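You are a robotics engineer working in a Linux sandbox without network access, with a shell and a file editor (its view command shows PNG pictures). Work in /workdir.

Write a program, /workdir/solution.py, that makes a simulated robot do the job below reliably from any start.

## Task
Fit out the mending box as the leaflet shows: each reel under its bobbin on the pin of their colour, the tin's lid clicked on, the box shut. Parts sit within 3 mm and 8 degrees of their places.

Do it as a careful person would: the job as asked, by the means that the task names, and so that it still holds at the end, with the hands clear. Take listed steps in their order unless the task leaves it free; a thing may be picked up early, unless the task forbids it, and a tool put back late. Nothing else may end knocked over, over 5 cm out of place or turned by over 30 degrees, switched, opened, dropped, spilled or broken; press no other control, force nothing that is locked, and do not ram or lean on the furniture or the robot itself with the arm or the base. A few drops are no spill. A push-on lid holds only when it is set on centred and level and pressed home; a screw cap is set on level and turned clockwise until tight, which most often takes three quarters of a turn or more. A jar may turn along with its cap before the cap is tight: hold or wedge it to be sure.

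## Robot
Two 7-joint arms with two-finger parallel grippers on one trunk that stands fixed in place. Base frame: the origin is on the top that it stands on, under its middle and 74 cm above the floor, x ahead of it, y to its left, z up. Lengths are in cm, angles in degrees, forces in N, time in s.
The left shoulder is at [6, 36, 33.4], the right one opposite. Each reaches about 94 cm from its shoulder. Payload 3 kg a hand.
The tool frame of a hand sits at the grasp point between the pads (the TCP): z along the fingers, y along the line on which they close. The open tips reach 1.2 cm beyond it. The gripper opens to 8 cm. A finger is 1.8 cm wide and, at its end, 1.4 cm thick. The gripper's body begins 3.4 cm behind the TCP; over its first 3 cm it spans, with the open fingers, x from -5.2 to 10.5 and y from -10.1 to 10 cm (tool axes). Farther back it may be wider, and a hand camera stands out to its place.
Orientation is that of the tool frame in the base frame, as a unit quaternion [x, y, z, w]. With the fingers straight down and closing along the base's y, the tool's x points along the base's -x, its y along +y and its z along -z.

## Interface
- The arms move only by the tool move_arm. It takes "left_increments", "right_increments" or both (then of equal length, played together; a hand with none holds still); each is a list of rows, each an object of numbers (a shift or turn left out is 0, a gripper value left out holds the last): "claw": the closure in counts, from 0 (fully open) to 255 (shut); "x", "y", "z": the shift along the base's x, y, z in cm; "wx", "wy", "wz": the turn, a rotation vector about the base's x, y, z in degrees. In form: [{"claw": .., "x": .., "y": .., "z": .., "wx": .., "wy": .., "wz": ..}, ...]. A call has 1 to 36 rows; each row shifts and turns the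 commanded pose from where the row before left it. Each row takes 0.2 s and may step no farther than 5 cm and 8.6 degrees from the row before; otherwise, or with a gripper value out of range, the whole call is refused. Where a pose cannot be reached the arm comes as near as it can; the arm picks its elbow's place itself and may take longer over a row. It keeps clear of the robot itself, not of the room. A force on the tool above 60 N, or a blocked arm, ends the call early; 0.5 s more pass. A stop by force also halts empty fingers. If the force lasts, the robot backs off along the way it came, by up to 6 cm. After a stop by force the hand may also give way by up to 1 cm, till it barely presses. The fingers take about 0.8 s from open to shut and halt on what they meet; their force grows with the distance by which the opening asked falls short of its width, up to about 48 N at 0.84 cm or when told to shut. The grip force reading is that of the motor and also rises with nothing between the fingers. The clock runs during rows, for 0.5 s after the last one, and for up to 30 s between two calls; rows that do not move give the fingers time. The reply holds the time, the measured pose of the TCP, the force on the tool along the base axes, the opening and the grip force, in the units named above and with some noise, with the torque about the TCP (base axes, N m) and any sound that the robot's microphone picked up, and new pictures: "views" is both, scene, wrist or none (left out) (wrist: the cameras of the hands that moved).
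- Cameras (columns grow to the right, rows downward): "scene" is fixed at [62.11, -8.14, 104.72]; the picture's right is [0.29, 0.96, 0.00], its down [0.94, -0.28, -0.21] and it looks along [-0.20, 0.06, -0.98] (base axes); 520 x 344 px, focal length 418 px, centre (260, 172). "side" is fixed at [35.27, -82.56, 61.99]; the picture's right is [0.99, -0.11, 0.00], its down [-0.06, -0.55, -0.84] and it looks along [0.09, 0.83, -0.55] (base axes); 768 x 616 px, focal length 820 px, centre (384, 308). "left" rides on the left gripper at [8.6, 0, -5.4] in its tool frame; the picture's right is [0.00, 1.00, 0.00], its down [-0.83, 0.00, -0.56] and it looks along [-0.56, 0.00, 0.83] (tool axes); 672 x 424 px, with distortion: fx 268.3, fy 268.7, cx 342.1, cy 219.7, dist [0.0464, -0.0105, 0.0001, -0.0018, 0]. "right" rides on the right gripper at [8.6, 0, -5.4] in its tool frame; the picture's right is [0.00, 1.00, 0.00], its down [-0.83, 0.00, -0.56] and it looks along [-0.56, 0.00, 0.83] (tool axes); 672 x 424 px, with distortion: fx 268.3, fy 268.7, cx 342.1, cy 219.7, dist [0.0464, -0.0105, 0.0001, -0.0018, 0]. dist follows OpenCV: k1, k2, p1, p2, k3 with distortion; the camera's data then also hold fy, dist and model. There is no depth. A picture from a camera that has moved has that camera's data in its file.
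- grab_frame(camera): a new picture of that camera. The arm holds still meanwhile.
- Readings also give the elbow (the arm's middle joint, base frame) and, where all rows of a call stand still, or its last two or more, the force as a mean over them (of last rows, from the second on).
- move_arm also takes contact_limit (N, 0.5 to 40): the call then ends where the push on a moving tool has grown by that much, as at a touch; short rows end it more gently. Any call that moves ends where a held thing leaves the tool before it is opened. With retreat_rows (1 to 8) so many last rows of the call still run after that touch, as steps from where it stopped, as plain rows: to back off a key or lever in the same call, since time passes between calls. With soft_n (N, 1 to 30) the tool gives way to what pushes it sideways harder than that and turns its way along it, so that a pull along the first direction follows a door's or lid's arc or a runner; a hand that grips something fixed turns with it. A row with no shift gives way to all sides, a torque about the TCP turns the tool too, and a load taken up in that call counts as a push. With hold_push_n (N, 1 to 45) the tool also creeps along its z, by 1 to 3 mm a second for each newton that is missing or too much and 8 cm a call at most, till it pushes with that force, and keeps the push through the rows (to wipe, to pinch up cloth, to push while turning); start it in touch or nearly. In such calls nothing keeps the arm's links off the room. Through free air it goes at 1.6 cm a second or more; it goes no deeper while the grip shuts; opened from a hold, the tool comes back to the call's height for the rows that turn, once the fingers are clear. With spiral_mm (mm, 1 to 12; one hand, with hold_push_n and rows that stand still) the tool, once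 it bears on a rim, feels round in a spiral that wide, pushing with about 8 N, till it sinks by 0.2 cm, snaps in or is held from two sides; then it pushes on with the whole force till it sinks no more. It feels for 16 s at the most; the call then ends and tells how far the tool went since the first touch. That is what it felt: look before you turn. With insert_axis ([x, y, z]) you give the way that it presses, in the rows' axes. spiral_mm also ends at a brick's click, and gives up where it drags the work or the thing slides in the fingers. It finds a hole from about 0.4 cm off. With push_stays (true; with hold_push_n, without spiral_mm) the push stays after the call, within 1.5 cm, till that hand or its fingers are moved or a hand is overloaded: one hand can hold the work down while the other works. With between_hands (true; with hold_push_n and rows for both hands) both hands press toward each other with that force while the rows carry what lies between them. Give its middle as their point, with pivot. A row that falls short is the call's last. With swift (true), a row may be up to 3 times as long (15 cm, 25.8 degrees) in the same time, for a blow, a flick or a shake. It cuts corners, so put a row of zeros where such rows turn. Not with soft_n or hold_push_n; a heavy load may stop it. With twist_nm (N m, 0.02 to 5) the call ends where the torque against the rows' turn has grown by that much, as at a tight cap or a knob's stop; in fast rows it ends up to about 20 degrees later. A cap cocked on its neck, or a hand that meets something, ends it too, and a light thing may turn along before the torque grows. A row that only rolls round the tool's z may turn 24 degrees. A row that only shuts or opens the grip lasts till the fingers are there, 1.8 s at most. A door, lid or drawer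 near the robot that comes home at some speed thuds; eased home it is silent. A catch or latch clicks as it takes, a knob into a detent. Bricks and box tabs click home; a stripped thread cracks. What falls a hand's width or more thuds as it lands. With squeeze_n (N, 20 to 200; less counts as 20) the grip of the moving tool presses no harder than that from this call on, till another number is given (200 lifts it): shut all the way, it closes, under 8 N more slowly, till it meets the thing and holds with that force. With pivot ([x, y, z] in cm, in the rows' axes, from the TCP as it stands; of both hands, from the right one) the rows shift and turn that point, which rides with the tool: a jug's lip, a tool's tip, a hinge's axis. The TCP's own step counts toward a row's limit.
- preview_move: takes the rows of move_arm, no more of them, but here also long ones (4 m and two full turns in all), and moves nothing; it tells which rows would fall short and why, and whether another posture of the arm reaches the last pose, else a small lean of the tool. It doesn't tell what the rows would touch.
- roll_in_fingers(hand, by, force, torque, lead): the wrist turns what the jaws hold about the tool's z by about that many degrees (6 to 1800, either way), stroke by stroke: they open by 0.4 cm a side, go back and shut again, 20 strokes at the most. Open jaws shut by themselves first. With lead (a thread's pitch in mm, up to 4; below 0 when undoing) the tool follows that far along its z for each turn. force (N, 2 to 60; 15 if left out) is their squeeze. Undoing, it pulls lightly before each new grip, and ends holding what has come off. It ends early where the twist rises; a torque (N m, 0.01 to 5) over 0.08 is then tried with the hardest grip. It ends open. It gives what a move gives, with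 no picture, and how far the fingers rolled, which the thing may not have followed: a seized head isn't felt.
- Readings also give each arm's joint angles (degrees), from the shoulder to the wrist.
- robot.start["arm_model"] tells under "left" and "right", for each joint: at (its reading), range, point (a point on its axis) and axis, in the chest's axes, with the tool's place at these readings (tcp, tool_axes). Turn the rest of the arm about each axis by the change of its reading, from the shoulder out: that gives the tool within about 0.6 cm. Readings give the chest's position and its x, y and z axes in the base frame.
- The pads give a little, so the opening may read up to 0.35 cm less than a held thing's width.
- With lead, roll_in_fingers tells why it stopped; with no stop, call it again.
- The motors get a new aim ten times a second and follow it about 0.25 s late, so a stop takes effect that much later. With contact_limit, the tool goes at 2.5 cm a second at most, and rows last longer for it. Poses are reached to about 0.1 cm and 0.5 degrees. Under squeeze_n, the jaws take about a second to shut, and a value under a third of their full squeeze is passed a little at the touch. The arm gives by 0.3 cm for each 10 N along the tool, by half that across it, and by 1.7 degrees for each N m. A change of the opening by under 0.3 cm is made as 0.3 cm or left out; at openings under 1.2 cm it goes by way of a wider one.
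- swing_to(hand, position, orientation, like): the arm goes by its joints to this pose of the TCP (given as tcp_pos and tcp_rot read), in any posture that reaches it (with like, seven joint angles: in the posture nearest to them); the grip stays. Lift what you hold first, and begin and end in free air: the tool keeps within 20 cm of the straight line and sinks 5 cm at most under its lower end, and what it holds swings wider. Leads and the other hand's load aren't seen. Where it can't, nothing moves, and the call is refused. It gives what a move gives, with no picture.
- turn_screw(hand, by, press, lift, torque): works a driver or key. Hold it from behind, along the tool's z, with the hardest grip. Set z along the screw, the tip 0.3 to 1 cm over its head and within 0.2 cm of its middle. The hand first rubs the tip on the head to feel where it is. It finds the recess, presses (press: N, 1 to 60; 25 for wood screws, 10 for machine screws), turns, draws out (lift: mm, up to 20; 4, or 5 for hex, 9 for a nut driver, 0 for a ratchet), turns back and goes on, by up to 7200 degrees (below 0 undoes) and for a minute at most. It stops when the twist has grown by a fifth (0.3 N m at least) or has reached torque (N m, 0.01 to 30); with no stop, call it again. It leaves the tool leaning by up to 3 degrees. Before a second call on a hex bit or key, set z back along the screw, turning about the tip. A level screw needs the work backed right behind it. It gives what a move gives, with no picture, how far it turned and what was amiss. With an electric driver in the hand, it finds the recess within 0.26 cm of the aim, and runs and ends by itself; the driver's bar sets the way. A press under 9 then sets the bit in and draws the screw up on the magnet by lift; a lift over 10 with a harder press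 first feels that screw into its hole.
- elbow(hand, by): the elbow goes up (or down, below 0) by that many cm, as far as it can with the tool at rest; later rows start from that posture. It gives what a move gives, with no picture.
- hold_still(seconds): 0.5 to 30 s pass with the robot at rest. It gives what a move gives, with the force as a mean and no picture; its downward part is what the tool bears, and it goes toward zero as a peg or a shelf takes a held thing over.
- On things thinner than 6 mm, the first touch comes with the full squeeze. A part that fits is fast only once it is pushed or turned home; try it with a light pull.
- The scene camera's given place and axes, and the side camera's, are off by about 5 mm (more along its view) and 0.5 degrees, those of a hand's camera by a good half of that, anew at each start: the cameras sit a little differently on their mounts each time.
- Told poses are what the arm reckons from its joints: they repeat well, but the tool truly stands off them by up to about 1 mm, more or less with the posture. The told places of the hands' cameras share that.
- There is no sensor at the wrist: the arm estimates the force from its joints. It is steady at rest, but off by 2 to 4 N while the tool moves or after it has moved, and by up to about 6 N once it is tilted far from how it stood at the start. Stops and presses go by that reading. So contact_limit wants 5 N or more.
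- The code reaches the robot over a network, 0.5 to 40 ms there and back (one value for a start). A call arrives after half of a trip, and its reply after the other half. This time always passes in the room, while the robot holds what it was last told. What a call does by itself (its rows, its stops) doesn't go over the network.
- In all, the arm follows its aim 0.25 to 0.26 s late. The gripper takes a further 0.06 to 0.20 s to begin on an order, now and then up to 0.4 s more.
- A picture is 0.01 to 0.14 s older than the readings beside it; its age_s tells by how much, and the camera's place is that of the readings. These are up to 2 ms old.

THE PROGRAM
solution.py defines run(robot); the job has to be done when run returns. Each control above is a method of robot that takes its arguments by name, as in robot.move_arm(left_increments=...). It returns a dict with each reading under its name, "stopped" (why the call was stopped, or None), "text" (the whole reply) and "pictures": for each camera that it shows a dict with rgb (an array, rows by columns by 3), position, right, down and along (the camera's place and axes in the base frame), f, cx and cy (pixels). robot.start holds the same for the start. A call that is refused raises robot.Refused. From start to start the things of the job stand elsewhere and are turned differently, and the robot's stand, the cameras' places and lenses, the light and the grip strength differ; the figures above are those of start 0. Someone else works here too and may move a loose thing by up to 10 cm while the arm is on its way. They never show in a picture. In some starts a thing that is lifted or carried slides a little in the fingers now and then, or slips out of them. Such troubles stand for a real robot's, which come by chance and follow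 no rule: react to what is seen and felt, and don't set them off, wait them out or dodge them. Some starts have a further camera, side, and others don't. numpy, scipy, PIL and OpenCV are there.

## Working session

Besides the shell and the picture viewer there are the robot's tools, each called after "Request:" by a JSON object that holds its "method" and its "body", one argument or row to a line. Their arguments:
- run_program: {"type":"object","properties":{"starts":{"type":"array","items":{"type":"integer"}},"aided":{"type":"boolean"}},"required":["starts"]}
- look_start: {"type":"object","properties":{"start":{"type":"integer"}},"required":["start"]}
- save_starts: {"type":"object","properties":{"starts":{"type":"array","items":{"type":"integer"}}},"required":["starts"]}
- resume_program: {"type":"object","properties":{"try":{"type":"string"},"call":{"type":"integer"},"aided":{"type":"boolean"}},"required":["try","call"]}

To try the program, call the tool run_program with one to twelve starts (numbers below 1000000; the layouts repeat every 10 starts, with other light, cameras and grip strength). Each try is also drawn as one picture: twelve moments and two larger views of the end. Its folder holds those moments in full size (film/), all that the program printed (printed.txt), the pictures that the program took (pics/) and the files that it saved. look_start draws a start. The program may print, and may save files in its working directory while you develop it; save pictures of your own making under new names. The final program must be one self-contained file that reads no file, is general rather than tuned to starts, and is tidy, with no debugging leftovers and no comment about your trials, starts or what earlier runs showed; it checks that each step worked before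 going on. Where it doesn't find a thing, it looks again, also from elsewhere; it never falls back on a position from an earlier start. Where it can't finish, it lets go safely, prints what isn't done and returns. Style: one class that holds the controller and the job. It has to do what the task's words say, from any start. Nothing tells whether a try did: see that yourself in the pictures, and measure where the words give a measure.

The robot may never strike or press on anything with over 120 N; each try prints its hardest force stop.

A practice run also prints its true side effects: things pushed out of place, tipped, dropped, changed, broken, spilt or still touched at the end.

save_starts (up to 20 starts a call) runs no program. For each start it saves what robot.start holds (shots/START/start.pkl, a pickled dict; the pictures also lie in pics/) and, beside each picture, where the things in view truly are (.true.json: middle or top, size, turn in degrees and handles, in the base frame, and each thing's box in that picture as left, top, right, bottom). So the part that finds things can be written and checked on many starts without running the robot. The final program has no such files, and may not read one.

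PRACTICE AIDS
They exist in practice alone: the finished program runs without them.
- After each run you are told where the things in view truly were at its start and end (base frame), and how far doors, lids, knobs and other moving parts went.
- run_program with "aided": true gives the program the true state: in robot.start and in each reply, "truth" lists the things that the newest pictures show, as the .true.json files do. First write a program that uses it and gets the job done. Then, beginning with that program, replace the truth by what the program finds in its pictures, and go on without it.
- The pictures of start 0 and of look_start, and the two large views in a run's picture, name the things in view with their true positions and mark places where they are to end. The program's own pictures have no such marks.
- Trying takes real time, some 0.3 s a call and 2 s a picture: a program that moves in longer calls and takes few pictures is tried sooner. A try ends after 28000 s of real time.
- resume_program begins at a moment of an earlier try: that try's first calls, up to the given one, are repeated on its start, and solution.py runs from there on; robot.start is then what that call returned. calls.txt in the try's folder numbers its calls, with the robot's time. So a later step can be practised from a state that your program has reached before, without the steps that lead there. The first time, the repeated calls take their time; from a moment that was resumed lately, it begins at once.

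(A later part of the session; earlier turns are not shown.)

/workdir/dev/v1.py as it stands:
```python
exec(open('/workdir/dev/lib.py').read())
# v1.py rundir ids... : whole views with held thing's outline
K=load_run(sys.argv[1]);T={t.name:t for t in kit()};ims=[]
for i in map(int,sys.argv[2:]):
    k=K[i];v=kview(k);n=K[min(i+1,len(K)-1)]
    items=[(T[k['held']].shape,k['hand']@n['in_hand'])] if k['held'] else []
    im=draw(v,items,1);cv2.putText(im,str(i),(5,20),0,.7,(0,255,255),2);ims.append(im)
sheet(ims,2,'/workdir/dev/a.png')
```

Request:
{"method": "run_program", "body": {
  "starts": [700,701,702,703,704,705,706,707,708,709],
  "aided": true
}}

```text
start 700: the program ran to its end; ended at 764 s after 455 calls; force stops 0; side effects: none; picture: runs/020_start700/film.png
truly, at the start (base frame, cm): long divider middle [43.1, -8.0, 2.4], turned 39.0 degrees; short divider middle [41.0, -16.9, 2.4], turned 39.0 degrees; short divider middle [55.3, -5.3, 2.4], turned 39.0 degrees; red cotton reel middle [53.7, 25.6, 2.7], turned 39.0 degrees; red wound bobbin middle [53.0, 17.4, 1.5], turned 39.0 degrees; yellow cotton reel middle [44.8, 18.4, 2.7], turned 39.0 degrees; yellow wound bobbin middle [61.9, 24.5, 1.5], turned 39.0 degrees; green cotton reel middle [58.1, 29.2, 2.7], turned 39.0 degrees; green wound bobbin middle [48.6, 13.8, 1.5], turned 39.0 degrees; blue cotton reel middle [49.3, 22.0, 2.7], turned 39.0 degrees; blue wound bobbin middle [57.5, 21.0, 1.5], turned 39.0 degrees; pincushion middle [65.4, 18.4, 2.6], turned 39.0 degrees; round tape measure middle [53.8, 9.0, 1.8], turned 39.0 degrees; thread wax cake middle [70.2, 12.6, 1.8], turned 39.0 degrees; button tin middle [59.6, 13.7, 2.0], turned 39.0 degrees;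 thimble middle [60.5, 4.7, 2.0], turned 39.0 degrees
truly, at the end (base frame, cm): long divider middle [35.3, 1.8, 2.9], turned 42.0 degrees; short divider middle [38.3, 4.5, 2.9], turned 132.0 degrees; short divider middle [32.4, -0.9, 2.9], turned -48.0 degrees; red cotton reel middle [25.4, -1.9, 3.2], turned -29.0 degrees; red wound bobbin middle [25.4, -2.0, 5.6], turned -24.0 degrees; yellow cotton reel middle [28.1, 0.5, 3.2], turned 101.0 degrees; yellow wound bobbin middle [28.1, 0.4, 5.6], turned 7.0 degrees; green cotton reel middle [37.5, 8.9, 3.2], turned -49.0 degrees; green wound bobbin middle [37.5, 8.9, 5.6], turned -24.0 degrees; blue cotton reel middle [40.2, 11.3, 3.2], turned 91.0 degrees; blue wound bobbin middle [40.2, 11.2, 5.6], turned -29.0 degrees; pincushion middle [31.9, -6.5, 3.1], turned 91.0 degrees; round tape measure middle [43.8, 4.3, 2.3], turned 53.0 degrees; thread wax cake middle [34.0, 5.8, 2.3], turned -38.0 degrees; button tin middle [37.8, -1.1, 2.5], turned 22.0 degrees; thimble middle [31.5, 3.4, 2.5], turned -8.0 degrees
yellow bobbin: DROPPED
blue bobbin: DROPPED
tape measure: DROPPED
box's lid: it slipped out of the fingers

start 701: the program ran to its end; ended at 1242 s after 840 calls; force stops 0; side effects: none; picture: runs/020_start701/film.png
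truly, at the start (base frame, cm): long divider middle [44.9, -5.7, 2.1], turned 40.0 degrees; short divider middle [42.9, -14.6, 2.1], turned 40.0 degrees; short divider middle [57.1, -2.8, 2.1], turned 40.0 degrees; red cotton reel middle [55.0, 28.1, 2.4], turned 40.0 degrees; red wound bobbin middle [54.5, 19.8, 1.2], turned 40.0 degrees; yellow cotton reel middle [46.3, 20.8, 2.4], turned 40.0 degrees; yellow wound bobbin middle [63.3, 27.1, 1.2], turned 40.0 degrees; green cotton reel middle [59.4, 31.7, 2.4], turned 40.0 degrees; green wound bobbin middle [50.1, 16.2, 1.2], turned 40.0 degrees; blue cotton reel middle [50.7, 24.4, 2.4], turned 40.0 degrees; blue wound bobbin middle [58.9, 23.5, 1.2], turned 40.0 degrees; pincushion middle [66.9, 21.0, 2.3], turned 40.0 degrees; round tape measure middle [55.4, 11.4, 1.5], turned 40.0 degrees; thread wax cake middle [71.7, 15.3, 1.5], turned 40.0 degrees; button tin middle [61.1, 16.2, 1.7], turned 40.0 degrees; thimble middle [62.1, 7.3, 1.7], turned 40.0 degrees
truly, at the end (base frame, cm): long divider middle [36.7, 4.5, 2.6], turned 40.0 degrees; short divider middle [39.8, 7.1, 2.6], turned 130.0 degrees; short divider middle [33.7, 1.9, 2.6], turned 130.0 degrees; red cotton reel middle [26.7, 1.1, 2.9], turned -30.0 degrees; red wound bobbin middle [26.6, 1.1, 5.3], turned -171.0 degrees; yellow cotton reel middle [29.4, 3.4, 2.9], turned 100.0 degrees; yellow wound bobbin middle [29.4, 3.4, 5.3], turned -30.0 degrees; green cotton reel middle [39.1, 11.5, 2.9], turned -43.0 degrees; green wound bobbin middle [39.1, 11.5, 5.3], turned -35.0 degrees; blue cotton reel middle [41.8, 13.8, 2.9], turned 58.0 degrees; blue wound bobbin middle [41.9, 13.8, 5.3], turned -35.0 degrees; pincushion middle [33.0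, -3.7, 2.8], turned 90.0 degrees; round tape measure middle [45.4, 6.7, 2.0], turned 9.0 degrees; thread wax cake middle [35.6, 8.5, 2.0], turned -40.0 degrees; button tin middle [39.2, 1.4, 2.2], turned 10.0 degrees; thimble middle [32.8, 6.2, 2.2], turned -9.0 degrees
green reel: it slipped out of the fingers
blue reel: DROPPED
red bobbin: DROPPED
tape measure: DROPPED
tin's lid: DROPPED
tin's lid: it did not go into its place
tin's lid: it did not go into its place
tin's lid: it did not go into its place
tin's lid: it did not go into its place
tin's lid: it did not go into its place
Stopped, as the tin's lid could not be fitted. Not done: tin's lid, box's lid

start 702: the program ran to its end; ended at 682 s after 418 calls; force stops 0; side effects: none; picture: runs/020_start702/film.png
truly, at the start (base frame, cm): long divider middle [47.0, -6.0, 2.3], turned 38.0 degrees; short divider middle [44.7, -14.8, 2.3], turned 38.0 degrees; short divider middle [59.2, -3.4, 2.3], turned 38.0 degrees; red cotton reel middle [57.9, 27.5, 2.6], turned 38.0 degrees; red wound bobbin middle [57.1, 19.3, 1.4], turned 38.0 degrees; yellow cotton reel middle [48.9, 20.5, 2.6], turned 38.0 degrees; yellow wound bobbin middle [66.1, 26.4, 1.4], turned 38.0 degrees; green cotton reel middle [62.3, 31.1, 2.6], turned 38.0 degrees; green wound bobbin middle [52.7, 15.8, 1.4], turned 38.0 degrees; blue cotton reel middle [53.4, 24.0, 2.6], turned 38.0 degrees; blue wound bobbin middle [61.6, 22.8, 1.4], turned 38.0 degrees; pincushion middle [69.5, 20.2, 2.5], turned 38.0 degrees; round tape measure middle [57.8, 10.9, 1.7], turned 38.0 degrees; thread wax cake middle [74.2, 14.3, 1.7], turned 38.0 degrees; button tin middle [63.7, 15.6, 1.9], turned 38.0 degrees;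 thimble middle [64.4, 6.6, 1.9], turned 38.0 degrees
truly, at the end (base frame, cm): long divider middle [39.3, 4.1, 2.8], turned 38.0 degrees; short divider middle [42.5, 6.7, 2.8], turned 128.0 degrees; short divider middle [36.1, 1.7, 2.8], turned 128.0 degrees; red cotton reel middle [29.1, 1.1, 3.1], turned -32.0 degrees; red wound bobbin middle [29.1, 1.1, 5.5], turned -25.0 degrees; yellow cotton reel middle [31.9, 3.3, 3.1], turned 104.0 degrees; yellow wound bobbin middle [32.0, 3.3, 5.5], turned -30.0 degrees; green cotton reel middle [41.9, 11.1, 3.1], turned -50.0 degrees; green wound bobbin middle [41.9, 11.0, 5.5], turned -15.0 degrees; blue cotton reel middle [44.7, 13.3, 3.1], turned 37.0 degrees; blue wound bobbin middle [44.7, 13.3, 5.5], turned -29.0 degrees; pincushion middle [35.3, -3.9, 3.0], turned 90.0 degrees; round tape measure middle [48.1, 6.1, 2.2], turned 100.0 degrees; thread wax cake middle [38.3, 8.3, 2.2], turned -40.0 degrees; button tin middle [41.7, 1.1, 2.4], turned -91.0 degrees; thimble middle [35.5, 6.1, 2.4], turned -8.0 degrees
yellow reel: DROPPED
blue reel: DROPPED
blue bobbin: DROPPED

start 703: the program ran to its end; ended at 810 s after 473 calls; force stops 0; side effects: none; picture: runs/020_start703/film.png
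truly, at the start (base frame, cm): long divider middle [46.4, -4.1, 2.0], turned 42.0 degrees; short divider middle [44.7, -13.0, 2.0], turned 42.0 degrees; short divider middle [58.4, -0.8, 2.0], turned 42.0 degrees; red cotton reel middle [55.4, 30.0, 2.3], turned 42.0 degrees; red wound bobbin middle [55.1, 21.8, 1.1], turned 42.0 degrees; yellow cotton reel middle [46.9, 22.5, 2.3], turned 42.0 degrees; yellow wound bobbin middle [63.7, 29.3, 1.1], turned 42.0 degrees; green cotton reel middle [59.7, 33.8, 2.3], turned 42.0 degrees; green wound bobbin middle [50.9, 18.0, 1.1], turned 42.0 degrees; blue cotton reel middle [51.2, 26.2, 2.3], turned 42.0 degrees; blue wound bobbin middle [59.4, 25.5, 1.1], turned 42.0 degrees; pincushion middle [67.5, 23.4, 2.3], turned 42.0 degrees; round tape measure middle [56.3, 13.4, 1.4], turned 42.0 degrees; thread wax cake middle [72.5, 17.8, 1.4], turned 42.0 degrees; button tin middle [61.9, 18.4, 1.7], turned 42.0 degrees; thimble middle [63.1, 9.5, 1.6], turned 42.0 degrees
truly, at the end (base frame, cm): long divider middle [37.7, 5.9, 2.5], turned 42.0 degrees; short divider middle [40.7, 8.6, 2.5], turned 132.0 degrees; short divider middle [34.7, 3.2, 2.5], turned 132.0 degrees; red cotton reel middle [27.8, 2.2, 2.8], turned -31.0 degrees; red wound bobbin middle [27.7, 2.2, 5.2], turned -29.0 degrees; yellow cotton reel middle [30.4, 4.6, 2.8], turned 99.0 degrees; yellow wound bobbin middle [30.4, 4.6, 5.2], turned -30.0 degrees; green cotton reel middle [39.9, 13.0, 2.8], turned -50.0 degrees; green wound bobbin middle [39.9, 12.9, 5.2], turned 44.0 degrees; blue cotton reel middle [42.6, 15.4, 2.8], turned 90.0 degrees; blue wound bobbin middle [42.6, 15.3, 5.2], turned -50.0 degrees; pincushion middle [34.2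, -2.4, 2.8], turned 10.0 degrees; round tape measure middle [46.4, 8.3, 1.9], turned 19.0 degrees; thread wax cake middle [36.4, 9.9, 1.9], turned -40.0 degrees; button tin middle [40.2, 3.1, 2.2], turned 10.0 degrees; thimble middle [33.8, 7.5, 2.1], turned -10.0 degrees
green bobbin: DROPPED
blue bobbin: DROPPED
box's lid: DROPPED

start 704: the program ran to its end; ended at 1135 s after 584 calls; force stops 0; side effects: none; picture: runs/020_start704/film.png
truly, at the start (base frame, cm): long divider middle [51.6, 0.1, 1.6], turned 42.0 degrees; short divider middle [49.9, -8.8, 1.6], turned 42.0 degrees; short divider middle [63.7, 3.5, 1.6], turned 42.0 degrees; red cotton reel middle [60.6, 34.3, 1.9], turned 42.0 degrees; red wound bobbin middle [60.3, 26.0, 0.7], turned 42.0 degrees; yellow cotton reel middle [52.1, 26.7, 1.9], turned 42.0 degrees; yellow wound bobbin middle [68.9, 33.6, 0.7], turned 42.0 degrees; green cotton reel middle [64.9, 38.1, 1.9], turned 42.0 degrees; green wound bobbin middle [56.1, 22.2, 0.7], turned 42.0 degrees; blue cotton reel middle [56.3, 30.5, 1.9], turned 42.0 degrees; blue wound bobbin middle [64.6, 29.8, 0.7], turned 42.0 degrees; pincushion middle [72.7, 27.6, 1.8], turned 42.0 degrees; round tape measure middle [61.5, 17.6, 1.0], turned 42.0 degrees; thread wax cake middle [77.7, 22.0, 1.0], turned 42.0 degrees; button tin middle [67.1, 22.6, 1.2], turned 42.0 degrees; thimble middle [68.3, 13.7, 1.2], turned 42.0 degrees
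truly, at the end (base frame, cm): long divider middle [43.2, 10.2, 2.1], turned 42.0 degrees; short divider middle [46.2, 12.9, 2.1], turned 132.0 degrees; short divider middle [40.3, 7.5, 2.1], turned 132.0 degrees; red cotton reel middle [33.3, 6.5, 2.4], turned -31.0 degrees; red wound bobbin middle [33.4, 6.4, 4.8], turned -25.0 degrees; yellow cotton reel middle [36.1, 8.9, 2.4], turned -117.0 degrees; yellow wound bobbin middle [36.0, 8.9, 4.8], turned -25.0 degrees; green cotton reel middle [45.4, 17.3, 2.4], turned -60.0 degrees; green wound bobbin middle [45.4, 17.3, 4.8], turned 75.0 degrees; blue cotton reel middle [48.1, 19.7, 2.4], turned 89.0 degrees; blue wound bobbin middle [48.1, 19.7, 4.8], turned -60.0 degrees; pincushion middle [39.7, 2.0, 2.3], turned -179.0 degrees; round tape measure middle [51.8, 12.8, 1.5], turned 9.0 degrees; thread wax cake middle [42.0, 14.2, 1.5], turned -40.0 degrees; button tin middle [45.8, 7.4, 1.7], turned 10.0 degrees; thimble middle [39.4, 11.9, 1.7], turned -10.0 degrees
yellow reel: DROPPED
red bobbin: DROPPED
green bobbin: DROPPED
blue bobbin: DROPPED
tin's lid: DROPPED

start 705: the program ran to its end; ended at 991 s after 546 calls; force stops 0; side effects: none; picture: runs/020_start705/film.png
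truly, at the start (base frame, cm): long divider middle [51.1, -3.2, 1.5], turned 42.0 degrees; short divider middle [49.5, -12.1, 1.5], turned 42.0 degrees; short divider middle [63.1, 0.4, 1.5], turned 42.0 degrees; red cotton reel middle [59.6, 31.1, 1.8], turned 42.0 degrees; red wound bobbin middle [59.5, 22.8, 0.6], turned 42.0 degrees; yellow cotton reel middle [51.2, 23.4, 1.8], turned 42.0 degrees; yellow wound bobbin middle [67.9, 30.5, 0.6], turned 42.0 degrees; green cotton reel middle [63.8, 34.9, 1.8], turned 42.0 degrees; green wound bobbin middle [55.3, 19.0, 0.6], turned 42.0 degrees; blue cotton reel middle [55.4, 27.2, 1.8], turned 42.0 degrees; blue wound bobbin middle [63.7, 26.7, 0.6], turned 42.0 degrees; pincushion middle [71.8, 24.6, 1.8], turned 42.0 degrees; round tape measure middle [60.7, 14.5, 0.9], turned 42.0 degrees; thread wax cake middle [76.8, 19.1, 0.9], turned 42.0 degrees; button tin middle [66.2, 19.5, 1.2], turned 42.0 degrees; thimble middle [67.6, 10.6, 1.1], turned 42.0 degrees
truly, at the end (base frame, cm): long divider middle [42.5, 6.6, 2.0], turned 43.0 degrees; short divider middle [45.4, 9.3, 2.0], turned 133.0 degrees; short divider middle [39.5, 3.9, 2.0], turned 133.0 degrees; red cotton reel middle [32.6, 2.8, 2.3], turned -112.0 degrees; red wound bobbin middle [32.6, 2.8, 4.7], turned -27.0 degrees; yellow cotton reel middle [35.2, 5.2, 2.3], turned 100.0 degrees; yellow wound bobbin middle [35.2, 5.2, 4.7], turned -30.0 degrees; green cotton reel middle [44.5, 13.7, 2.3], turned -50.0 degrees; green wound bobbin middle [44.5, 13.7, 4.7], turned 31.0 degrees; blue cotton reel middle [47.1, 16.1, 2.3], turned 84.0 degrees; blue wound bobbin middle [47.2, 16.1, 4.7], turned -26.0 degrees; pincushion middle [39.1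, -1.7, 2.3], turned -84.0 degrees; round tape measure middle [51.0, 9.3, 1.4], turned 21.0 degrees; thread wax cake middle [41.1, 10.6, 1.4], turned -40.0 degrees; button tin middle [45.1, 3.8, 1.7], turned -146.0 degrees; thimble middle [38.5, 8.2, 1.6], turned -8.0 degrees
red reel: DROPPED
green bobbin: DROPPED
button tin: DROPPED

start 706: the program ran to its end; ended at 816 s after 483 calls; force stops 0; side effects: none; picture: runs/020_start706/film.png
truly, at the start (base frame, cm): long divider middle [51.0, -2.9, 1.8], turned 42.0 degrees; short divider middle [49.3, -11.8, 1.8], turned 42.0 degrees; short divider middle [63.0, 0.5, 1.8], turned 42.0 degrees; red cotton reel middle [59.8, 31.3, 2.1], turned 42.0 degrees; red wound bobbin middle [59.6, 23.0, 0.9], turned 42.0 degrees; yellow cotton reel middle [51.4, 23.7, 2.1], turned 42.0 degrees; yellow wound bobbin middle [68.1, 30.6, 0.9], turned 42.0 degrees; green cotton reel middle [64.1, 35.1, 2.1], turned 42.0 degrees; green wound bobbin middle [55.4, 19.2, 0.9], turned 42.0 degrees; blue cotton reel middle [55.6, 27.5, 2.1], turned 42.0 degrees; blue wound bobbin middle [63.9, 26.8, 0.9], turned 42.0 degrees; pincushion middle [71.9, 24.7, 2.1], turned 42.0 degrees; round tape measure middle [60.8, 14.7, 1.2], turned 42.0 degrees; thread wax cake middle [77.0, 19.1, 1.2], turned 42.0 degrees; button tin middle [66.4, 19.7, 1.5], turned 42.0 degrees; thimble middle [67.7, 10.8, 1.4], turned 42.0 degrees
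truly, at the end (base frame, cm): long divider middle [42.2, 7.4, 2.3], turned 41.0 degrees; short divider middle [45.2, 10.0, 2.3], turned 131.0 degrees; short divider middle [39.1, 4.8, 2.3], turned 131.0 degrees; red cotton reel middle [32.1, 3.8, 2.6], turned -30.0 degrees; red wound bobbin middle [32.1, 3.8, 5.0], turned -31.0 degrees; yellow cotton reel middle [34.9, 6.2, 2.6], turned 103.0 degrees; yellow wound bobbin middle [34.9, 6.2, 5.0], turned -107.0 degrees; green cotton reel middle [44.4, 14.4, 2.6], turned -50.0 degrees; green wound bobbin middle [44.4, 14.4, 5.0], turned 31.0 degrees; blue cotton reel middle [47.1, 16.8, 2.6], turned 51.0 degrees; blue wound bobbin middle [47.1, 16.8, 5.0], turned -24.0 degrees; pincushion middle [38.6, -0.9, 2.6], turned 3.0 degrees; round tape measure middle [50.8, 9.7, 1.7], turned -77.0 degrees; thread wax cake middle [40.9, 11.4, 1.7], turned -41.0 degrees; button tin middle [44.7, 4.5, 2.0], turned -84.0 degrees; thimble middle [38.2, 9.1, 1.9], turned -7.0 degrees
yellow reel: DROPPED
blue reel: it slipped out of the fingers
yellow bobbin: DROPPED

start 707: the program ran to its end; ended at 2270 s after 939 calls; force stops 0; side effects: none; picture: runs/020_start707/film.png
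truly, at the start (base frame, cm): long divider middle [45.3, -6.4, 2.0], turned 40.0 degrees; short divider middle [43.3, -15.2, 2.0], turned 40.0 degrees; short divider middle [57.5, -3.5, 2.0], turned 40.0 degrees; red cotton reel middle [55.5, 27.4, 2.3], turned 40.0 degrees; red wound bobbin middle [55.0, 19.1, 1.1], turned 40.0 degrees; yellow cotton reel middle [46.7, 20.1, 2.3], turned 40.0 degrees; yellow wound bobbin middle [63.7, 26.4, 1.1], turned 40.0 degrees; green cotton reel middle [59.9, 31.0, 2.3], turned 40.0 degrees; green wound bobbin middle [50.6, 15.5, 1.1], turned 40.0 degrees; blue cotton reel middle [51.1, 23.8, 2.3], turned 40.0 degrees; blue wound bobbin middle [59.3, 22.8, 1.1], turned 40.0 degrees; pincushion middle [67.3, 20.3, 2.3], turned 40.0 degrees; round tape measure middle [55.8, 10.8, 1.4], turned 40.0 degrees; thread wax cake middle [72.1, 14.6, 1.4], turned 40.0 degrees; button tin middle [61.6, 15.5, 1.7], turned 40.0 degrees; thimble middle [62.5, 6.6, 1.6], turned 40.0 degrees
truly, at the end (base frame, cm): long divider middle [35.4, 3.5, 2.5], turned 41.0 degrees; short divider middle [38.4, 6.1, 2.5], turned 131.0 degrees; short divider middle [32.4, 0.8, 2.5], turned 131.0 degrees; red cotton reel middle [25.4, -0.1, 2.8], turned 42.0 degrees; red wound bobbin middle [25.4, -0.2, 5.2], turned -27.0 degrees; yellow cotton reel middle [28.1, 2.3, 2.8], turned 104.0 degrees; yellow wound bobbin middle [28.1, 2.2, 5.2], turned -34.0 degrees; green cotton reel middle [37.6, 10.6, 2.8], turned -49.0 degrees; green wound bobbin middle [37.7, 10.5, 5.2], turned 20.0 degrees; blue cotton reel middle [40.4, 12.9, 2.8], turned 89.0 degrees; blue wound bobbin middle [40.3, 12.8, 5.2], turned -29.0 degrees; pincushion middle [31.8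, -4.7, 2.8], turned -50.0 degrees; round tape measure middle [44.0, 5.8, 1.9], turned 20.0 degrees; thread wax cake middle [34.1, 7.5, 1.9], turned -38.0 degrees; button tin middle [37.9, 0.6, 2.2], turned 21.0 degrees; thimble middle [31.5, 5.2, 2.1], turned -157.0 degrees
red reel: DROPPED
yellow reel: DROPPED
thimble: DROPPED
pincushion: DROPPED
pincushion: the fingers met something on their way down
pincushion: the fingers met something on their way down
tin's lid: DROPPED
tin's lid: the grip missed it
tin's lid: the fingers met something on their way down
tin's lid: the fingers met something on their way down
tin's lid: the fingers met something on their way down
tin's lid: the fingers met something on their way down
Stopped, as the tin's lid could not be fitted. Not done: tin's lid, box's lid

start 708: the program ran to its end; ended at 842 s after 423 calls; force stops 0; side effects: none; picture: runs/020_start708/film.png
truly, at the start (base frame, cm): long divider middle [52.4, -1.8, 2.1], turned 43.0 degrees; short divider middle [50.9, -10.7, 2.1], turned 43.0 degrees; short divider middle [64.3, 1.9, 2.1], turned 43.0 degrees; red cotton reel middle [60.3, 32.6, 2.4], turned 43.0 degrees; red wound bobbin middle [60.3, 24.3, 1.2], turned 43.0 degrees; yellow cotton reel middle [52.0, 24.8, 2.4], turned 43.0 degrees; yellow wound bobbin middle [68.5, 32.2, 1.2], turned 43.0 degrees; green cotton reel middle [64.4, 36.5, 2.4], turned 43.0 degrees; green wound bobbin middle [56.1, 20.4, 1.2], turned 43.0 degrees; blue cotton reel middle [56.1, 28.7, 2.4], turned 43.0 degrees; blue wound bobbin middle [64.4, 28.3, 1.2], turned 43.0 degrees; pincushion middle [72.6, 26.3, 2.3], turned 43.0 degrees; round tape measure middle [61.7, 16.0, 1.5], turned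 43.0 degrees; thread wax cake middle [77.7, 20.9, 1.5], turned 43.0 degrees; button tin middle [67.1, 21.2, 1.7], turned 43.0 degrees; thimble middle [68.7, 12.3, 1.7], turned 43.0 degrees
truly, at the end (base frame, cm): long divider middle [43.1, 8.2, 2.6], turned 44.0 degrees; short divider middle [46.0, 11.0, 2.6], turned 134.0 degrees; short divider middle [40.2, 5.4, 2.6], turned 134.0 degrees; red cotton reel middle [33.3, 4.1, 2.9], turned -25.0 degrees; red wound bobbin middle [33.3, 4.1, 5.3], turned -28.0 degrees; yellow cotton reel middle [35.9, 6.6, 2.9], turned 105.0 degrees; yellow wound bobbin middle [35.9, 6.5, 5.3], turned -47.0 degrees; green cotton reel middle [45.0, 15.4, 2.9], turned -45.0 degrees; green wound bobbin middle [45.0, 15.4, 5.3], turned -30.0 degrees; blue cotton reel middle [47.5, 17.9, 2.9], turned -86.0 degrees; blue wound bobbin middle [47.5, 17.8, 5.3], turned -28.0 degrees; pincushion middle [72.6, 26.3, 2.3], turned 43.0 degrees; round tape measure middle [61.6, 16.0, 1.5], turned 43.0 degrees; thread wax cake middle [66.7, 16.8, 1.8], turned 149.0 degrees; button tin middle [67.1, 21.2, 1.7], turned 43.0 degrees; thimble middle [39.2, 9.8, 2.2], turned -3.0 degrees
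second short divider: it did not go into its guides
wax cake: DROPPED
wax cake: it is no longer where it was
wax cake: it is no longer where it was
wax cake: it is no longer where it was
wax cake: the fingers met something on their way down
wax cake: it is no longer where it was
Stopped, as the wax cake could not be fitted. Not done: wax cake, pincushion, button tin, tape measure, tin's lid, box's lid

start 709: the program ran to its end; ended at 2198 s after 889 calls; force stops 0; side effects: none; picture: runs/020_start709/film.png
truly, at the start (base frame, cm): long divider middle [49.3, -5.3, 1.5], turned 41.0 degrees; short divider middle [47.4, -14.2, 1.5], turned 41.0 degrees; short divider middle [61.4, -2.2, 1.5], turned 41.0 degrees; red cotton reel middle [59.0, 28.6, 1.8], turned 41.0 degrees; red wound bobbin middle [58.6, 20.4, 0.6], turned 41.0 degrees; yellow cotton reel middle [50.3, 21.2, 1.8], turned 41.0 degrees; yellow wound bobbin middle [67.2, 27.8, 0.6], turned 41.0 degrees; green cotton reel middle [63.3, 32.3, 1.8], turned 41.0 degrees; green wound bobbin middle [54.2, 16.7, 0.6], turned 41.0 degrees; blue cotton reel middle [54.7, 24.9, 1.8], turned 41.0 degrees; blue wound bobbin middle [62.9, 24.1, 0.6], turned 41.0 degrees; pincushion middle [70.9, 21.7, 1.7], turned 41.0 degrees; round tape measure middle [59.5, 12.0, 0.9], turned 41.0 degrees; thread wax cake middle [75.8, 16.0, 0.9], turned 41.0 degrees; button tin middle [65.2, 16.9, 1.1], turned 41.0 degrees; thimble middle [66.3, 7.9, 1.1], turned 41.0 degrees
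truly, at the end (base frame, cm): long divider middle [28.2, 1.7, 2.0], turned 44.0 degrees; short divider middle [31.1, 4.4, 2.0], turned 134.0 degrees; short divider middle [25.4, -1.1, 2.0], turned 134.0 degrees; red cotton reel middle [18.5, -2.4, 2.3], turned -24.0 degrees; red wound bobbin middle [18.5, -2.4, 4.7], turned -23.0 degrees; yellow cotton reel middle [21.0, 0.1, 2.3], turned 105.0 degrees; yellow wound bobbin middle [21.1, 0.1, 4.7], turned -15.0 degrees; green cotton reel middle [30.0, 8.8, 2.3], turned -45.0 degrees; green wound bobbin middle [30.1, 8.8, 4.7], turned 15.0 degrees; blue cotton reel middle [32.6, 11.3, 2.3], turned -86.0 degrees; blue wound bobbin middle [32.6, 11.3, 4.7], turned -21.0 degrees; pincushion middle [25.1, -6.7, 2.2], turned -7.0 degrees; round tape measure middle [36.6, 4.4, 1.4], turned -90.0 degrees; thread wax cake middle [26.7, 5.6, 1.4], turned -35.0 degrees; button tin middle [30.8, -1.1, 1.6], turned -76.0 degrees; thimble middle [24.2, 3.3, 1.6], turned -4.0 degrees
first short divider: it did not go into its guides
green bobbin: DROPPED
pincushion: DROPPED
button tin: DROPPED
tape measure: DROPPED
tape measure: the fingers met something on their way down
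tape measure: the fingers met something on their way down
tape measure: the fingers met something on their way down
tape measure: the fingers met something on their way down
tape measure: the fingers met something on their way down
Stopped, as the tape measure could not be fitted. Not done: tape measure, tin's lid, box's lid
```

```bash
cd /workdir; awk '/== second short/{f=1} /== red reel/{f=0} f' runs/020_start708/log.txt | cut -c1-170 | grep -E "==|level|inserted|pushed|TROUBLE|track|result|in hand"; echo; awk '/== first short/{f=1} /== second/{f=0} f' runs/020_start709/log.txt | cut -c1-170 | grep -E "==|level|inserted|pushed|TROUBLE|track|result|in hand"; for r in 016 019 020; do echo $r; for d in runs/${r}_*; do grep -c "  level" $d/log.txt; done | tr '\n' ' '; done
```

```text
[v20] == second short divider 115.00
[v20]   grasp worth 4.71 drawback 0.00 open 1.80 tilt 0.00 in hand 0.00 [ 1.7 -0.   2.6]
[v23]   in hand e0.82 c1.00 [ 1.79 -0.   -2.58] yaw -180.0 axis [-0.2 -0. ]
[v24]   in hand e0.51 c1.00 [ 1.79 -0.   -2.58] yaw -179.9 axis [-0.2 -0. ]
[v24]   track box 764 e0.67 c0.79 [-0.03  0.   -0.02] yaw -0.0 axis [0. 0.]
[v25]   track box 611 e0.68 c0.73 [-0.01  0.31  0.01] yaw 0.7 axis [0. 0.]
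[v25]   level [ 0.18 -0.03  2.74] [-0.34 -0.24 -0.58]
[v25]   inserted [-0.03  0.01  2.43] [-0.3, -0.9, 3.8] 0.29
[v26]   track box 596 e0.68 c0.74 [-0.01 -0.03 -0.01] yaw -0.0 axis [0. 0.]
[v26]   level [0.15 0.15 2.45] [ 0.12 -0.33 -0.08]
[v26]   inserted [ 0.04 -0.01  2.46] [0.9, -0.6, 1.3] 0.29
[v27]   track box 615 e0.67 c0.76 [-0.04  0.02  0.01] yaw 0.2 axis [0. 0.]
[v27]   level [ 0.24 -0.21  2.47] [-0.02  0.49 -0.27]
[v27]   inserted [0.01 0.04 2.48] [0.1, -1.5, 2.0] 0.29
[v28]   track box 602 e0.64 c0.76 [0.01 0.   0.  ] yaw 0.0 axis [0. 0.]
[v28]   level [0.28 0.17 2.48] [-0.26 -0.22 -0.72]
[v28]   inserted [-0.04 -0.01  2.46] [0.6, -2.0, 1.4] 0.29
[v29]   track box 595 e0.68 c0.76 [ 0.02  0.02 -0.01] yaw -0.0 axis [0. 0.]
[v29]   level [ 0.26 -0.09  2.48] [0.17 0.03 1.62]
[v29]   inserted [0.03 0.02 2.47] [1.0, -1.9, 0.2] 0.29
[v29] TROUBLE it did not go into its guides
[v29] == second short divider 147.60
[v30]   in hand e0.47 c1.00 [ 1.79  0.   -2.58] yaw -179.6 axis [-0.2 -0. ]
[v30]   inserted [-0.02  0.05  1.1 ] [0.4, -2.5, 2.0] 0.29
[v34]   track box 3864 e0.58 c0.95 [0.03 0.04 0.01] yaw 0.1 axis [0. 0.]
[v38]   grasp worth 4.71 drawback 0.00 open 1.80 tilt 0.77 in hand 0.00 [ 1.7 -0.   2.6]
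[v41]   in hand e0.83 c1.00 [ 1.75 -0.   -2.64] yaw -179.9 axis [-0.1 -0. ]
[v42]   in hand e0.75 c1.00 [ 1.75 -0.   -2.64] yaw -179.9 axis [-0.1 -0. ]
[v42]   track box 768 e0.69 c0.72 [-0.04 -0.05 -0.03] yaw -0.1 axis [0. 0.]
[v43]   track box 611 e0.70 c0.74 [0.03 0.12 0.01] yaw 0.3 axis [0. 0.]
[v43]   level [-0.08 -0.05  2.69] [ 0.16  0.14 -0.07]
[v43]   inserted [ 0.05  0.   -0.03] [0.9, -3.3, 2.0] 0.35
[v44]   track box 686 e0.68 c0.78 [-0.01  0.01 -0.  ] yaw 0.0 axis [0. 0.]
[v44]   result 72 e0.91 c1.00 [0.   0.03 0.04] yaw -0.1 axis [-0.2 -0. ]

[v14] == first short divider 88.50
[v14]   grasp worth 4.68 drawback 0.00 open 1.80 tilt 0.00 in hand 0.00 [ 1.7 -0.   2.6]
[v17]   in hand e0.64 c1.00 [ 1.76  0.   -2.53] yaw -179.8 axis [-0.2 -0. ]
[v18]   in hand e0.55 c1.00 [ 1.76  0.   -2.53] yaw -179.7 axis [-0.2 -0. ]
[v18]   track box 776 e0.67 c0.90 [0.04 0.02 0.01] yaw 0.0 axis [0. 0.]
[v19]   track box 606 e0.67 c0.80 [-0.06  0.23  0.02] yaw -0.4 axis [0. 0.]
[v19]   level [-0.07  0.06  2.76] [-0.06 -0.25  0.54]
[v19]   inserted [0.03 0.06 1.64] [2.2, 0.5, -0.1] 0.34
[v19]   pushed [0.04 0.04 1.61] [1.1, 1.0, 1.9] 0.34
[v20]   track box 486 e0.68 c0.83 [ 0.01 -0.03 -0.03] yaw -0.1 axis [0. 0.]
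[v20]   level [-0.09  0.18  1.63] [ 0.06 -0.26  0.24]
[v20]   inserted [0.03 0.04 1.67] [0.8, 0.2, 0.2] 0.34
[v20]   pushed [0.02 0.03 1.65] [0.4, 2.3, 1.3] 0.34
[v21]   track box 495 e0.68 c0.83 [-0.14 -0.04 -0.  ] yaw -0.5 axis [0. 0.]
[v21]   level [-0.08 -0.07  1.65] [ 0.33 -0.02  0.36]
[v21]   inserted [-0.04 -0.05  1.69] [4.1, -0.8, -2.4] 0.34
[v21]   pushed [ 0.   -0.03  1.66] [2.9, 1.3, -2.8] 0.34
[v22]   track box 497 e0.67 c0.80 [0.07 0.01 0.01] yaw -0.2 axis [0. 0.]
[v22]   level [-0.08  0.06  1.63] [ 0.07  0.06 -0.51]
[v22]   inserted [-0.02  0.02  1.64] [1.4, -0.7, -4.3] 0.34
[v22]   pushed [-0.01  0.02  1.61] [2.3, 0.3, -3.5] 0.34
[v23]   track box 490 e0.69 c0.83 [0.01 0.05 0.  ] yaw 0.4 axis [0. 0.]
[v23]   level [-0.08 -0.02  1.62] [-0.01 -0.27  1.46]
[v23]   inserted [ 0.04 -0.06  1.67] [2.6, 0.0, -4.4] 0.34
[v23]   pushed [ 0.03 -0.04  1.66] [1.9, -0.3, -1.4] 0.34
[v23] TROUBLE it did not go into its guides
[v23] == first short divider 134.20
[v24]   in hand e0.48 c1.00 [ 1.76 -0.   -2.53] yaw -179.7 axis [-0.2 -0. ]
[v24]   inserted [-0.12  0.    0.47] [2.0, 0.5, 0.4] 0.34
[v28]   track box 3864 e0.61 c0.96 [-0.6  -0.21 -0.  ] yaw -1.4 axis [0. 0.]
[v32]   grasp worth 4.68 drawback 0.00 open 1.80 tilt 0.62 in hand 0.00 [ 1.7 -0.   2.6]
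[v35]   in hand e0.67 c1.00 [ 1.61  0.   -2.62] yaw -179.7 axis [0.4 0. ]
[v36]   in hand e0.55 c1.00 [ 1.61  0.01 -2.62] yaw -179.7 axis [0.4 0. ]
[v36]   track box 777 e0.68 c0.88 [ 0.01  0.02 -0.  ] yaw -0.0 axis [0. 0.]
[v37]   track box 609 e0.66 c0.80 [-0.03  0.12  0.  ] yaw -0.2 axis [0. 0.]
[v37]   level [0.02 0.02 2.79] [-0.31  0.05  0.25]
[v37]   inserted [ 0.02  0.   -0.  ] [2.0, -1.6, -0.7] 0.34
[v38]   track box 662 e0.67 c0.85 [ 0.01 -0.    0.  ] yaw 0.0 axis [0. 0.]
[v38]   result 103 e0.86 c1.00 [-0.   -0.    0.06] yaw 0.0 axis [-0.3 -0.1]
016
3 3 3 3 3 3 31 3 3 3 3 1 019
3 3 3 3 3 3 3 3 3 3 3 3 020
3 3 3 3 3 3 3 3 8 8 
```

```bash
cd /workdir && python3 dev/v1.py runs/020_start708 23 24 25 30 42 43; grep -A12 "== second short divider 115" runs/020_start708/log.txt | cut -c1-170;  grep -A12 "== first short divider 88" runs/020_start709/log.txt | cut -c1-170
```

```text
[v20] == second short divider 115.00
[v20]   grasp worth 4.71 drawback 0.00 open 1.80 tilt 0.00 in hand 0.00 [ 1.7 -0.   2.6]
[v21]   locate e0.78 c1.00 [-0.04 -0.03  0.02] yaw 0.2 axis [0. 0.] still 0.78
[v22]   low 76 e0.90 c1.00 [0.   0.02 0.03] yaw 0.0 axis [0. 0.]
[v22]     settle [-0.08  0.03 -0.01] [ 0.21  0.22 -0.05]
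[v22]   gripped 0.35 22.50 [ 1.79  0.   -2.58]
[v23]   in hand e0.82 c1.00 [ 1.79 -0.   -2.58] yaw -180.0 axis [-0.2 -0. ]
[v23]   place yaw -90.04 4.05
[v24]   in hand e0.51 c1.00 [ 1.79 -0.   -2.58] yaw -179.9 axis [-0.2 -0. ]
[v24]   track box 764 e0.67 c0.79 [-0.03  0.   -0.02] yaw -0.0 axis [0. 0.]
[v24]     settle [ 0.07  0.04 -0.05] [0.08 0.28 0.09]
[v24]     settle [-0.01 -0.01  0.06] [ 0.26 -0.14 -0.02]
[v25]   track box 611 e0.68 c0.73 [-0.01  0.31  0.01] yaw 0.7 axis [0. 0.]
[v14] == first short divider 88.50
[v14]   grasp worth 4.68 drawback 0.00 open 1.80 tilt 0.00 in hand 0.00 [ 1.7 -0.   2.6]
[v15]   locate e0.73 c1.00 [-0.12  0.01  0.01] yaw 0.5 axis [0. 0.] still 0.56
[v16]   low 109 e0.69 c1.00 [0.   0.01 0.02] yaw -0.0 axis [0. 0.]
[v16]     settle [-0.05 -0.03 -0.06] [0.07 0.18 0.26]
[v16]   gripped 0.34 27.00 [ 1.76  0.   -2.53]
[v17]   in hand e0.64 c1.00 [ 1.76  0.   -2.53] yaw -179.8 axis [-0.2 -0. ]
[v17]   place yaw -90.16 3.91
[v18]   in hand e0.55 c1.00 [ 1.76  0.   -2.53] yaw -179.7 axis [-0.2 -0. ]
[v18]   track box 776 e0.67 c0.90 [0.04 0.02 0.01] yaw 0.0 axis [0. 0.]
[v18]     settle [ 0.1   0.01 -0.05] [ 0.13 -0.18 -0.06]
[v18]     settle [ 0.03 -0.03 -0.02] [-0.06  0.23 -0.06]
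[v19]   track box 606 e0.67 c0.80 [-0.06  0.23  0.02] yaw -0.4 axis [0. 0.]
```

View /workdir/dev/a.png

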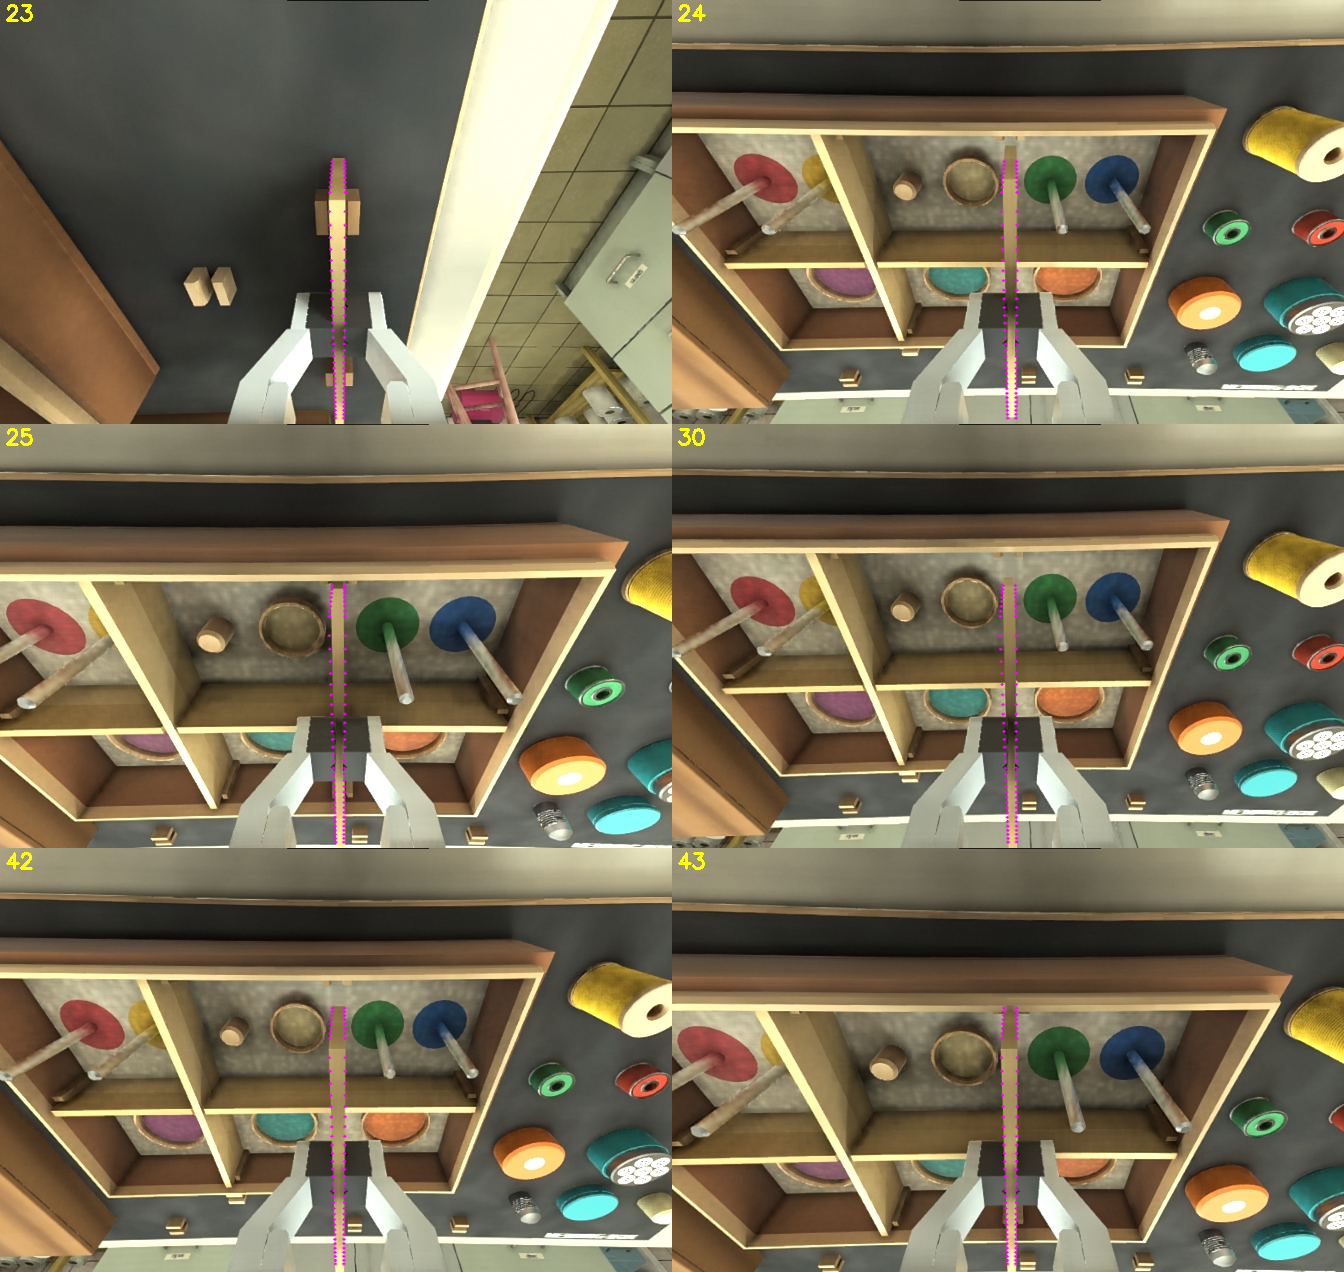

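```bash
cd /workdir && awk "/== tin's lid/{f=1} f" runs/020_start701/log.txt | cut -c1-170 | grep -E "==|seek|grasp worth|gripped|inserted|pushed|TROUBLE|result|set down|SLID" | head -50
```

```text
[v162] == tin's lid 673.70
[v162]   grasp worth 4.79 drawback 0.00 open 5.97 tilt 0.00 in hand 0.00 [0.   0.   1.35]
[v164]   gripped 4.38 21.00 [-0.04  0.   -1.36]
[v165] TROUBLE DROPPED
[v165] == tin's lid 687.40
[v173]   seek tin's lid 0.65 e0.65 c1.00 [ 14.45 -12.91   0.15] yaw 0.2 axis [0. 0.] tilt 0.00
[v173]   grasp worth 4.80 drawback 0.00 open 5.97 tilt 0.00 in hand 0.00 [0.   0.   1.35]
[v175]   gripped 4.40 20.70 [-0.02  0.   -1.28]
[v178]   inserted [0.04 0.04 0.69] [-1.0, -1.1, 0.2] 4.40
[v181]   inserted [0.01 0.06 0.68] [-1.0, 3.5, -0.2] 4.40
[v184]   inserted [0.05 0.   0.68] [-0.8, 0.0, -0.7] 4.40
[v187]   inserted [0.03 0.01 0.69] [1.2, 1.5, -1.5] 4.40
[v190]   inserted [ 0.01 -0.    0.7 ] [-1.1, 0.4, 0.8] 4.40
[v193]   inserted [0.01 0.07 0.69] [0.0, 1.4, 0.8] 4.40
[v194] TROUBLE it did not go into its place
[v194] == tin's lid 778.00
[v195]   set down [ 12.  -14.    1.3] hand tilt 0.00 thing tilt 0.20 7.01
[v195]   inserted [0.03 0.03 0.02] [1.1, 0.4, 5.4] 4.40
[v203]   seek tin's lid 0.72 e0.73 c0.99 [ 12.08 -13.93   0.17] yaw 0.2 axis [0. 0.] tilt 0.00
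[v203]   grasp worth 4.80 drawback 0.00 open 5.97 tilt 0.00 in hand 0.00 [0.   0.   1.35]
[v205]   gripped 4.42 21.00 [ 0.    0.   -1.36]
[v208]   inserted [-0.02  0.02  0.7 ] [-0.4, 0.9, -0.2] 4.42
[v211]   inserted [-0.02  0.06  0.69] [0.8, 2.7, 0.7] 4.42
[v214]   inserted [0.06 0.08 0.7 ] [0.3, 0.2, 0.5] 4.42
[v217]   inserted [-0.   -0.01  0.69] [-1.4, 2.1, 0.2] 4.42
[v220]   inserted [0.05 0.03 0.69] [0.4, 0.7, 0.4] 4.42
[v223]   inserted [-0.03  0.03  0.66] [0.7, 2.7, 0.6] 4.42
[v224] TROUBLE it did not go into its place
[v224] == tin's lid 886.80
[v225]   set down [ 12.   -14.     1.39] hand tilt 0.00 thing tilt 0.38 6.99
[v225]   inserted [ 0.11 -0.03  0.01] [-2.6, 2.2, 5.4] 4.42
[v237]   seek tin's lid 0.72 e0.72 c1.00 [ 11.94 -14.     0.15] yaw 0.2 axis [0. 0.] tilt 0.00
[v237]   grasp worth 4.80 drawback 0.00 open 5.97 tilt 0.00 in hand 0.00 [0.   0.   1.35]
[v239]   gripped 4.40 20.60 [ 0.03  0.   -1.45]
[v242]   inserted [0.04 0.05 0.69] [0.9, -0.5, 0.0] 4.40
[v245]   inserted [-0.02 -0.02  0.7 ] [-0.1, 0.5, -0.5] 4.40
[v248]   inserted [0.06 0.06 0.72] [-1.3, -0.1, 1.4] 4.40
[v251]   inserted [0.09 0.06 0.7 ] [-0.6, 1.4, 0.5] 4.40
[v254]   inserted [ 0.11 -0.01  0.7 ] [-0.5, 0.4, -0.2] 4.40
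[v257]   inserted [ 0.01 -0.01  0.7 ] [-1.1, -0.2, 0.9] 4.40
[v258] TROUBLE it did not go into its place
[v258] == tin's lid 1008.80
[v259]   set down [ 12.   -14.     1.48] hand tilt 0.00 thing tilt 0.18 7.01
[v259]   inserted [-0.    0.1   0.04] [-1.3, 0.3, 0.3] 4.40
[v267]   seek tin's lid 0.71 e0.71 c1.00 [ 12.15 -13.98   0.15] yaw 0.2 axis [0. 0.] tilt 0.00
[v267]   grasp worth 4.80 drawback 0.00 open 5.97 tilt 0.00 in hand 0.00 [0.   0.   1.35]
[v269]   gripped 4.40 20.90 [ 0.02  0.   -1.41]
[v272]   inserted [0.05 0.02 0.77] [0.1, 0.6, -0.8] 4.40
[v275]   inserted [0.09 0.   0.74] [-0.8, 1.7, 0.0] 4.40
[v278]   inserted [0.05 0.06 0.79] [0.3, 2.4, -1.4] 4.36
```

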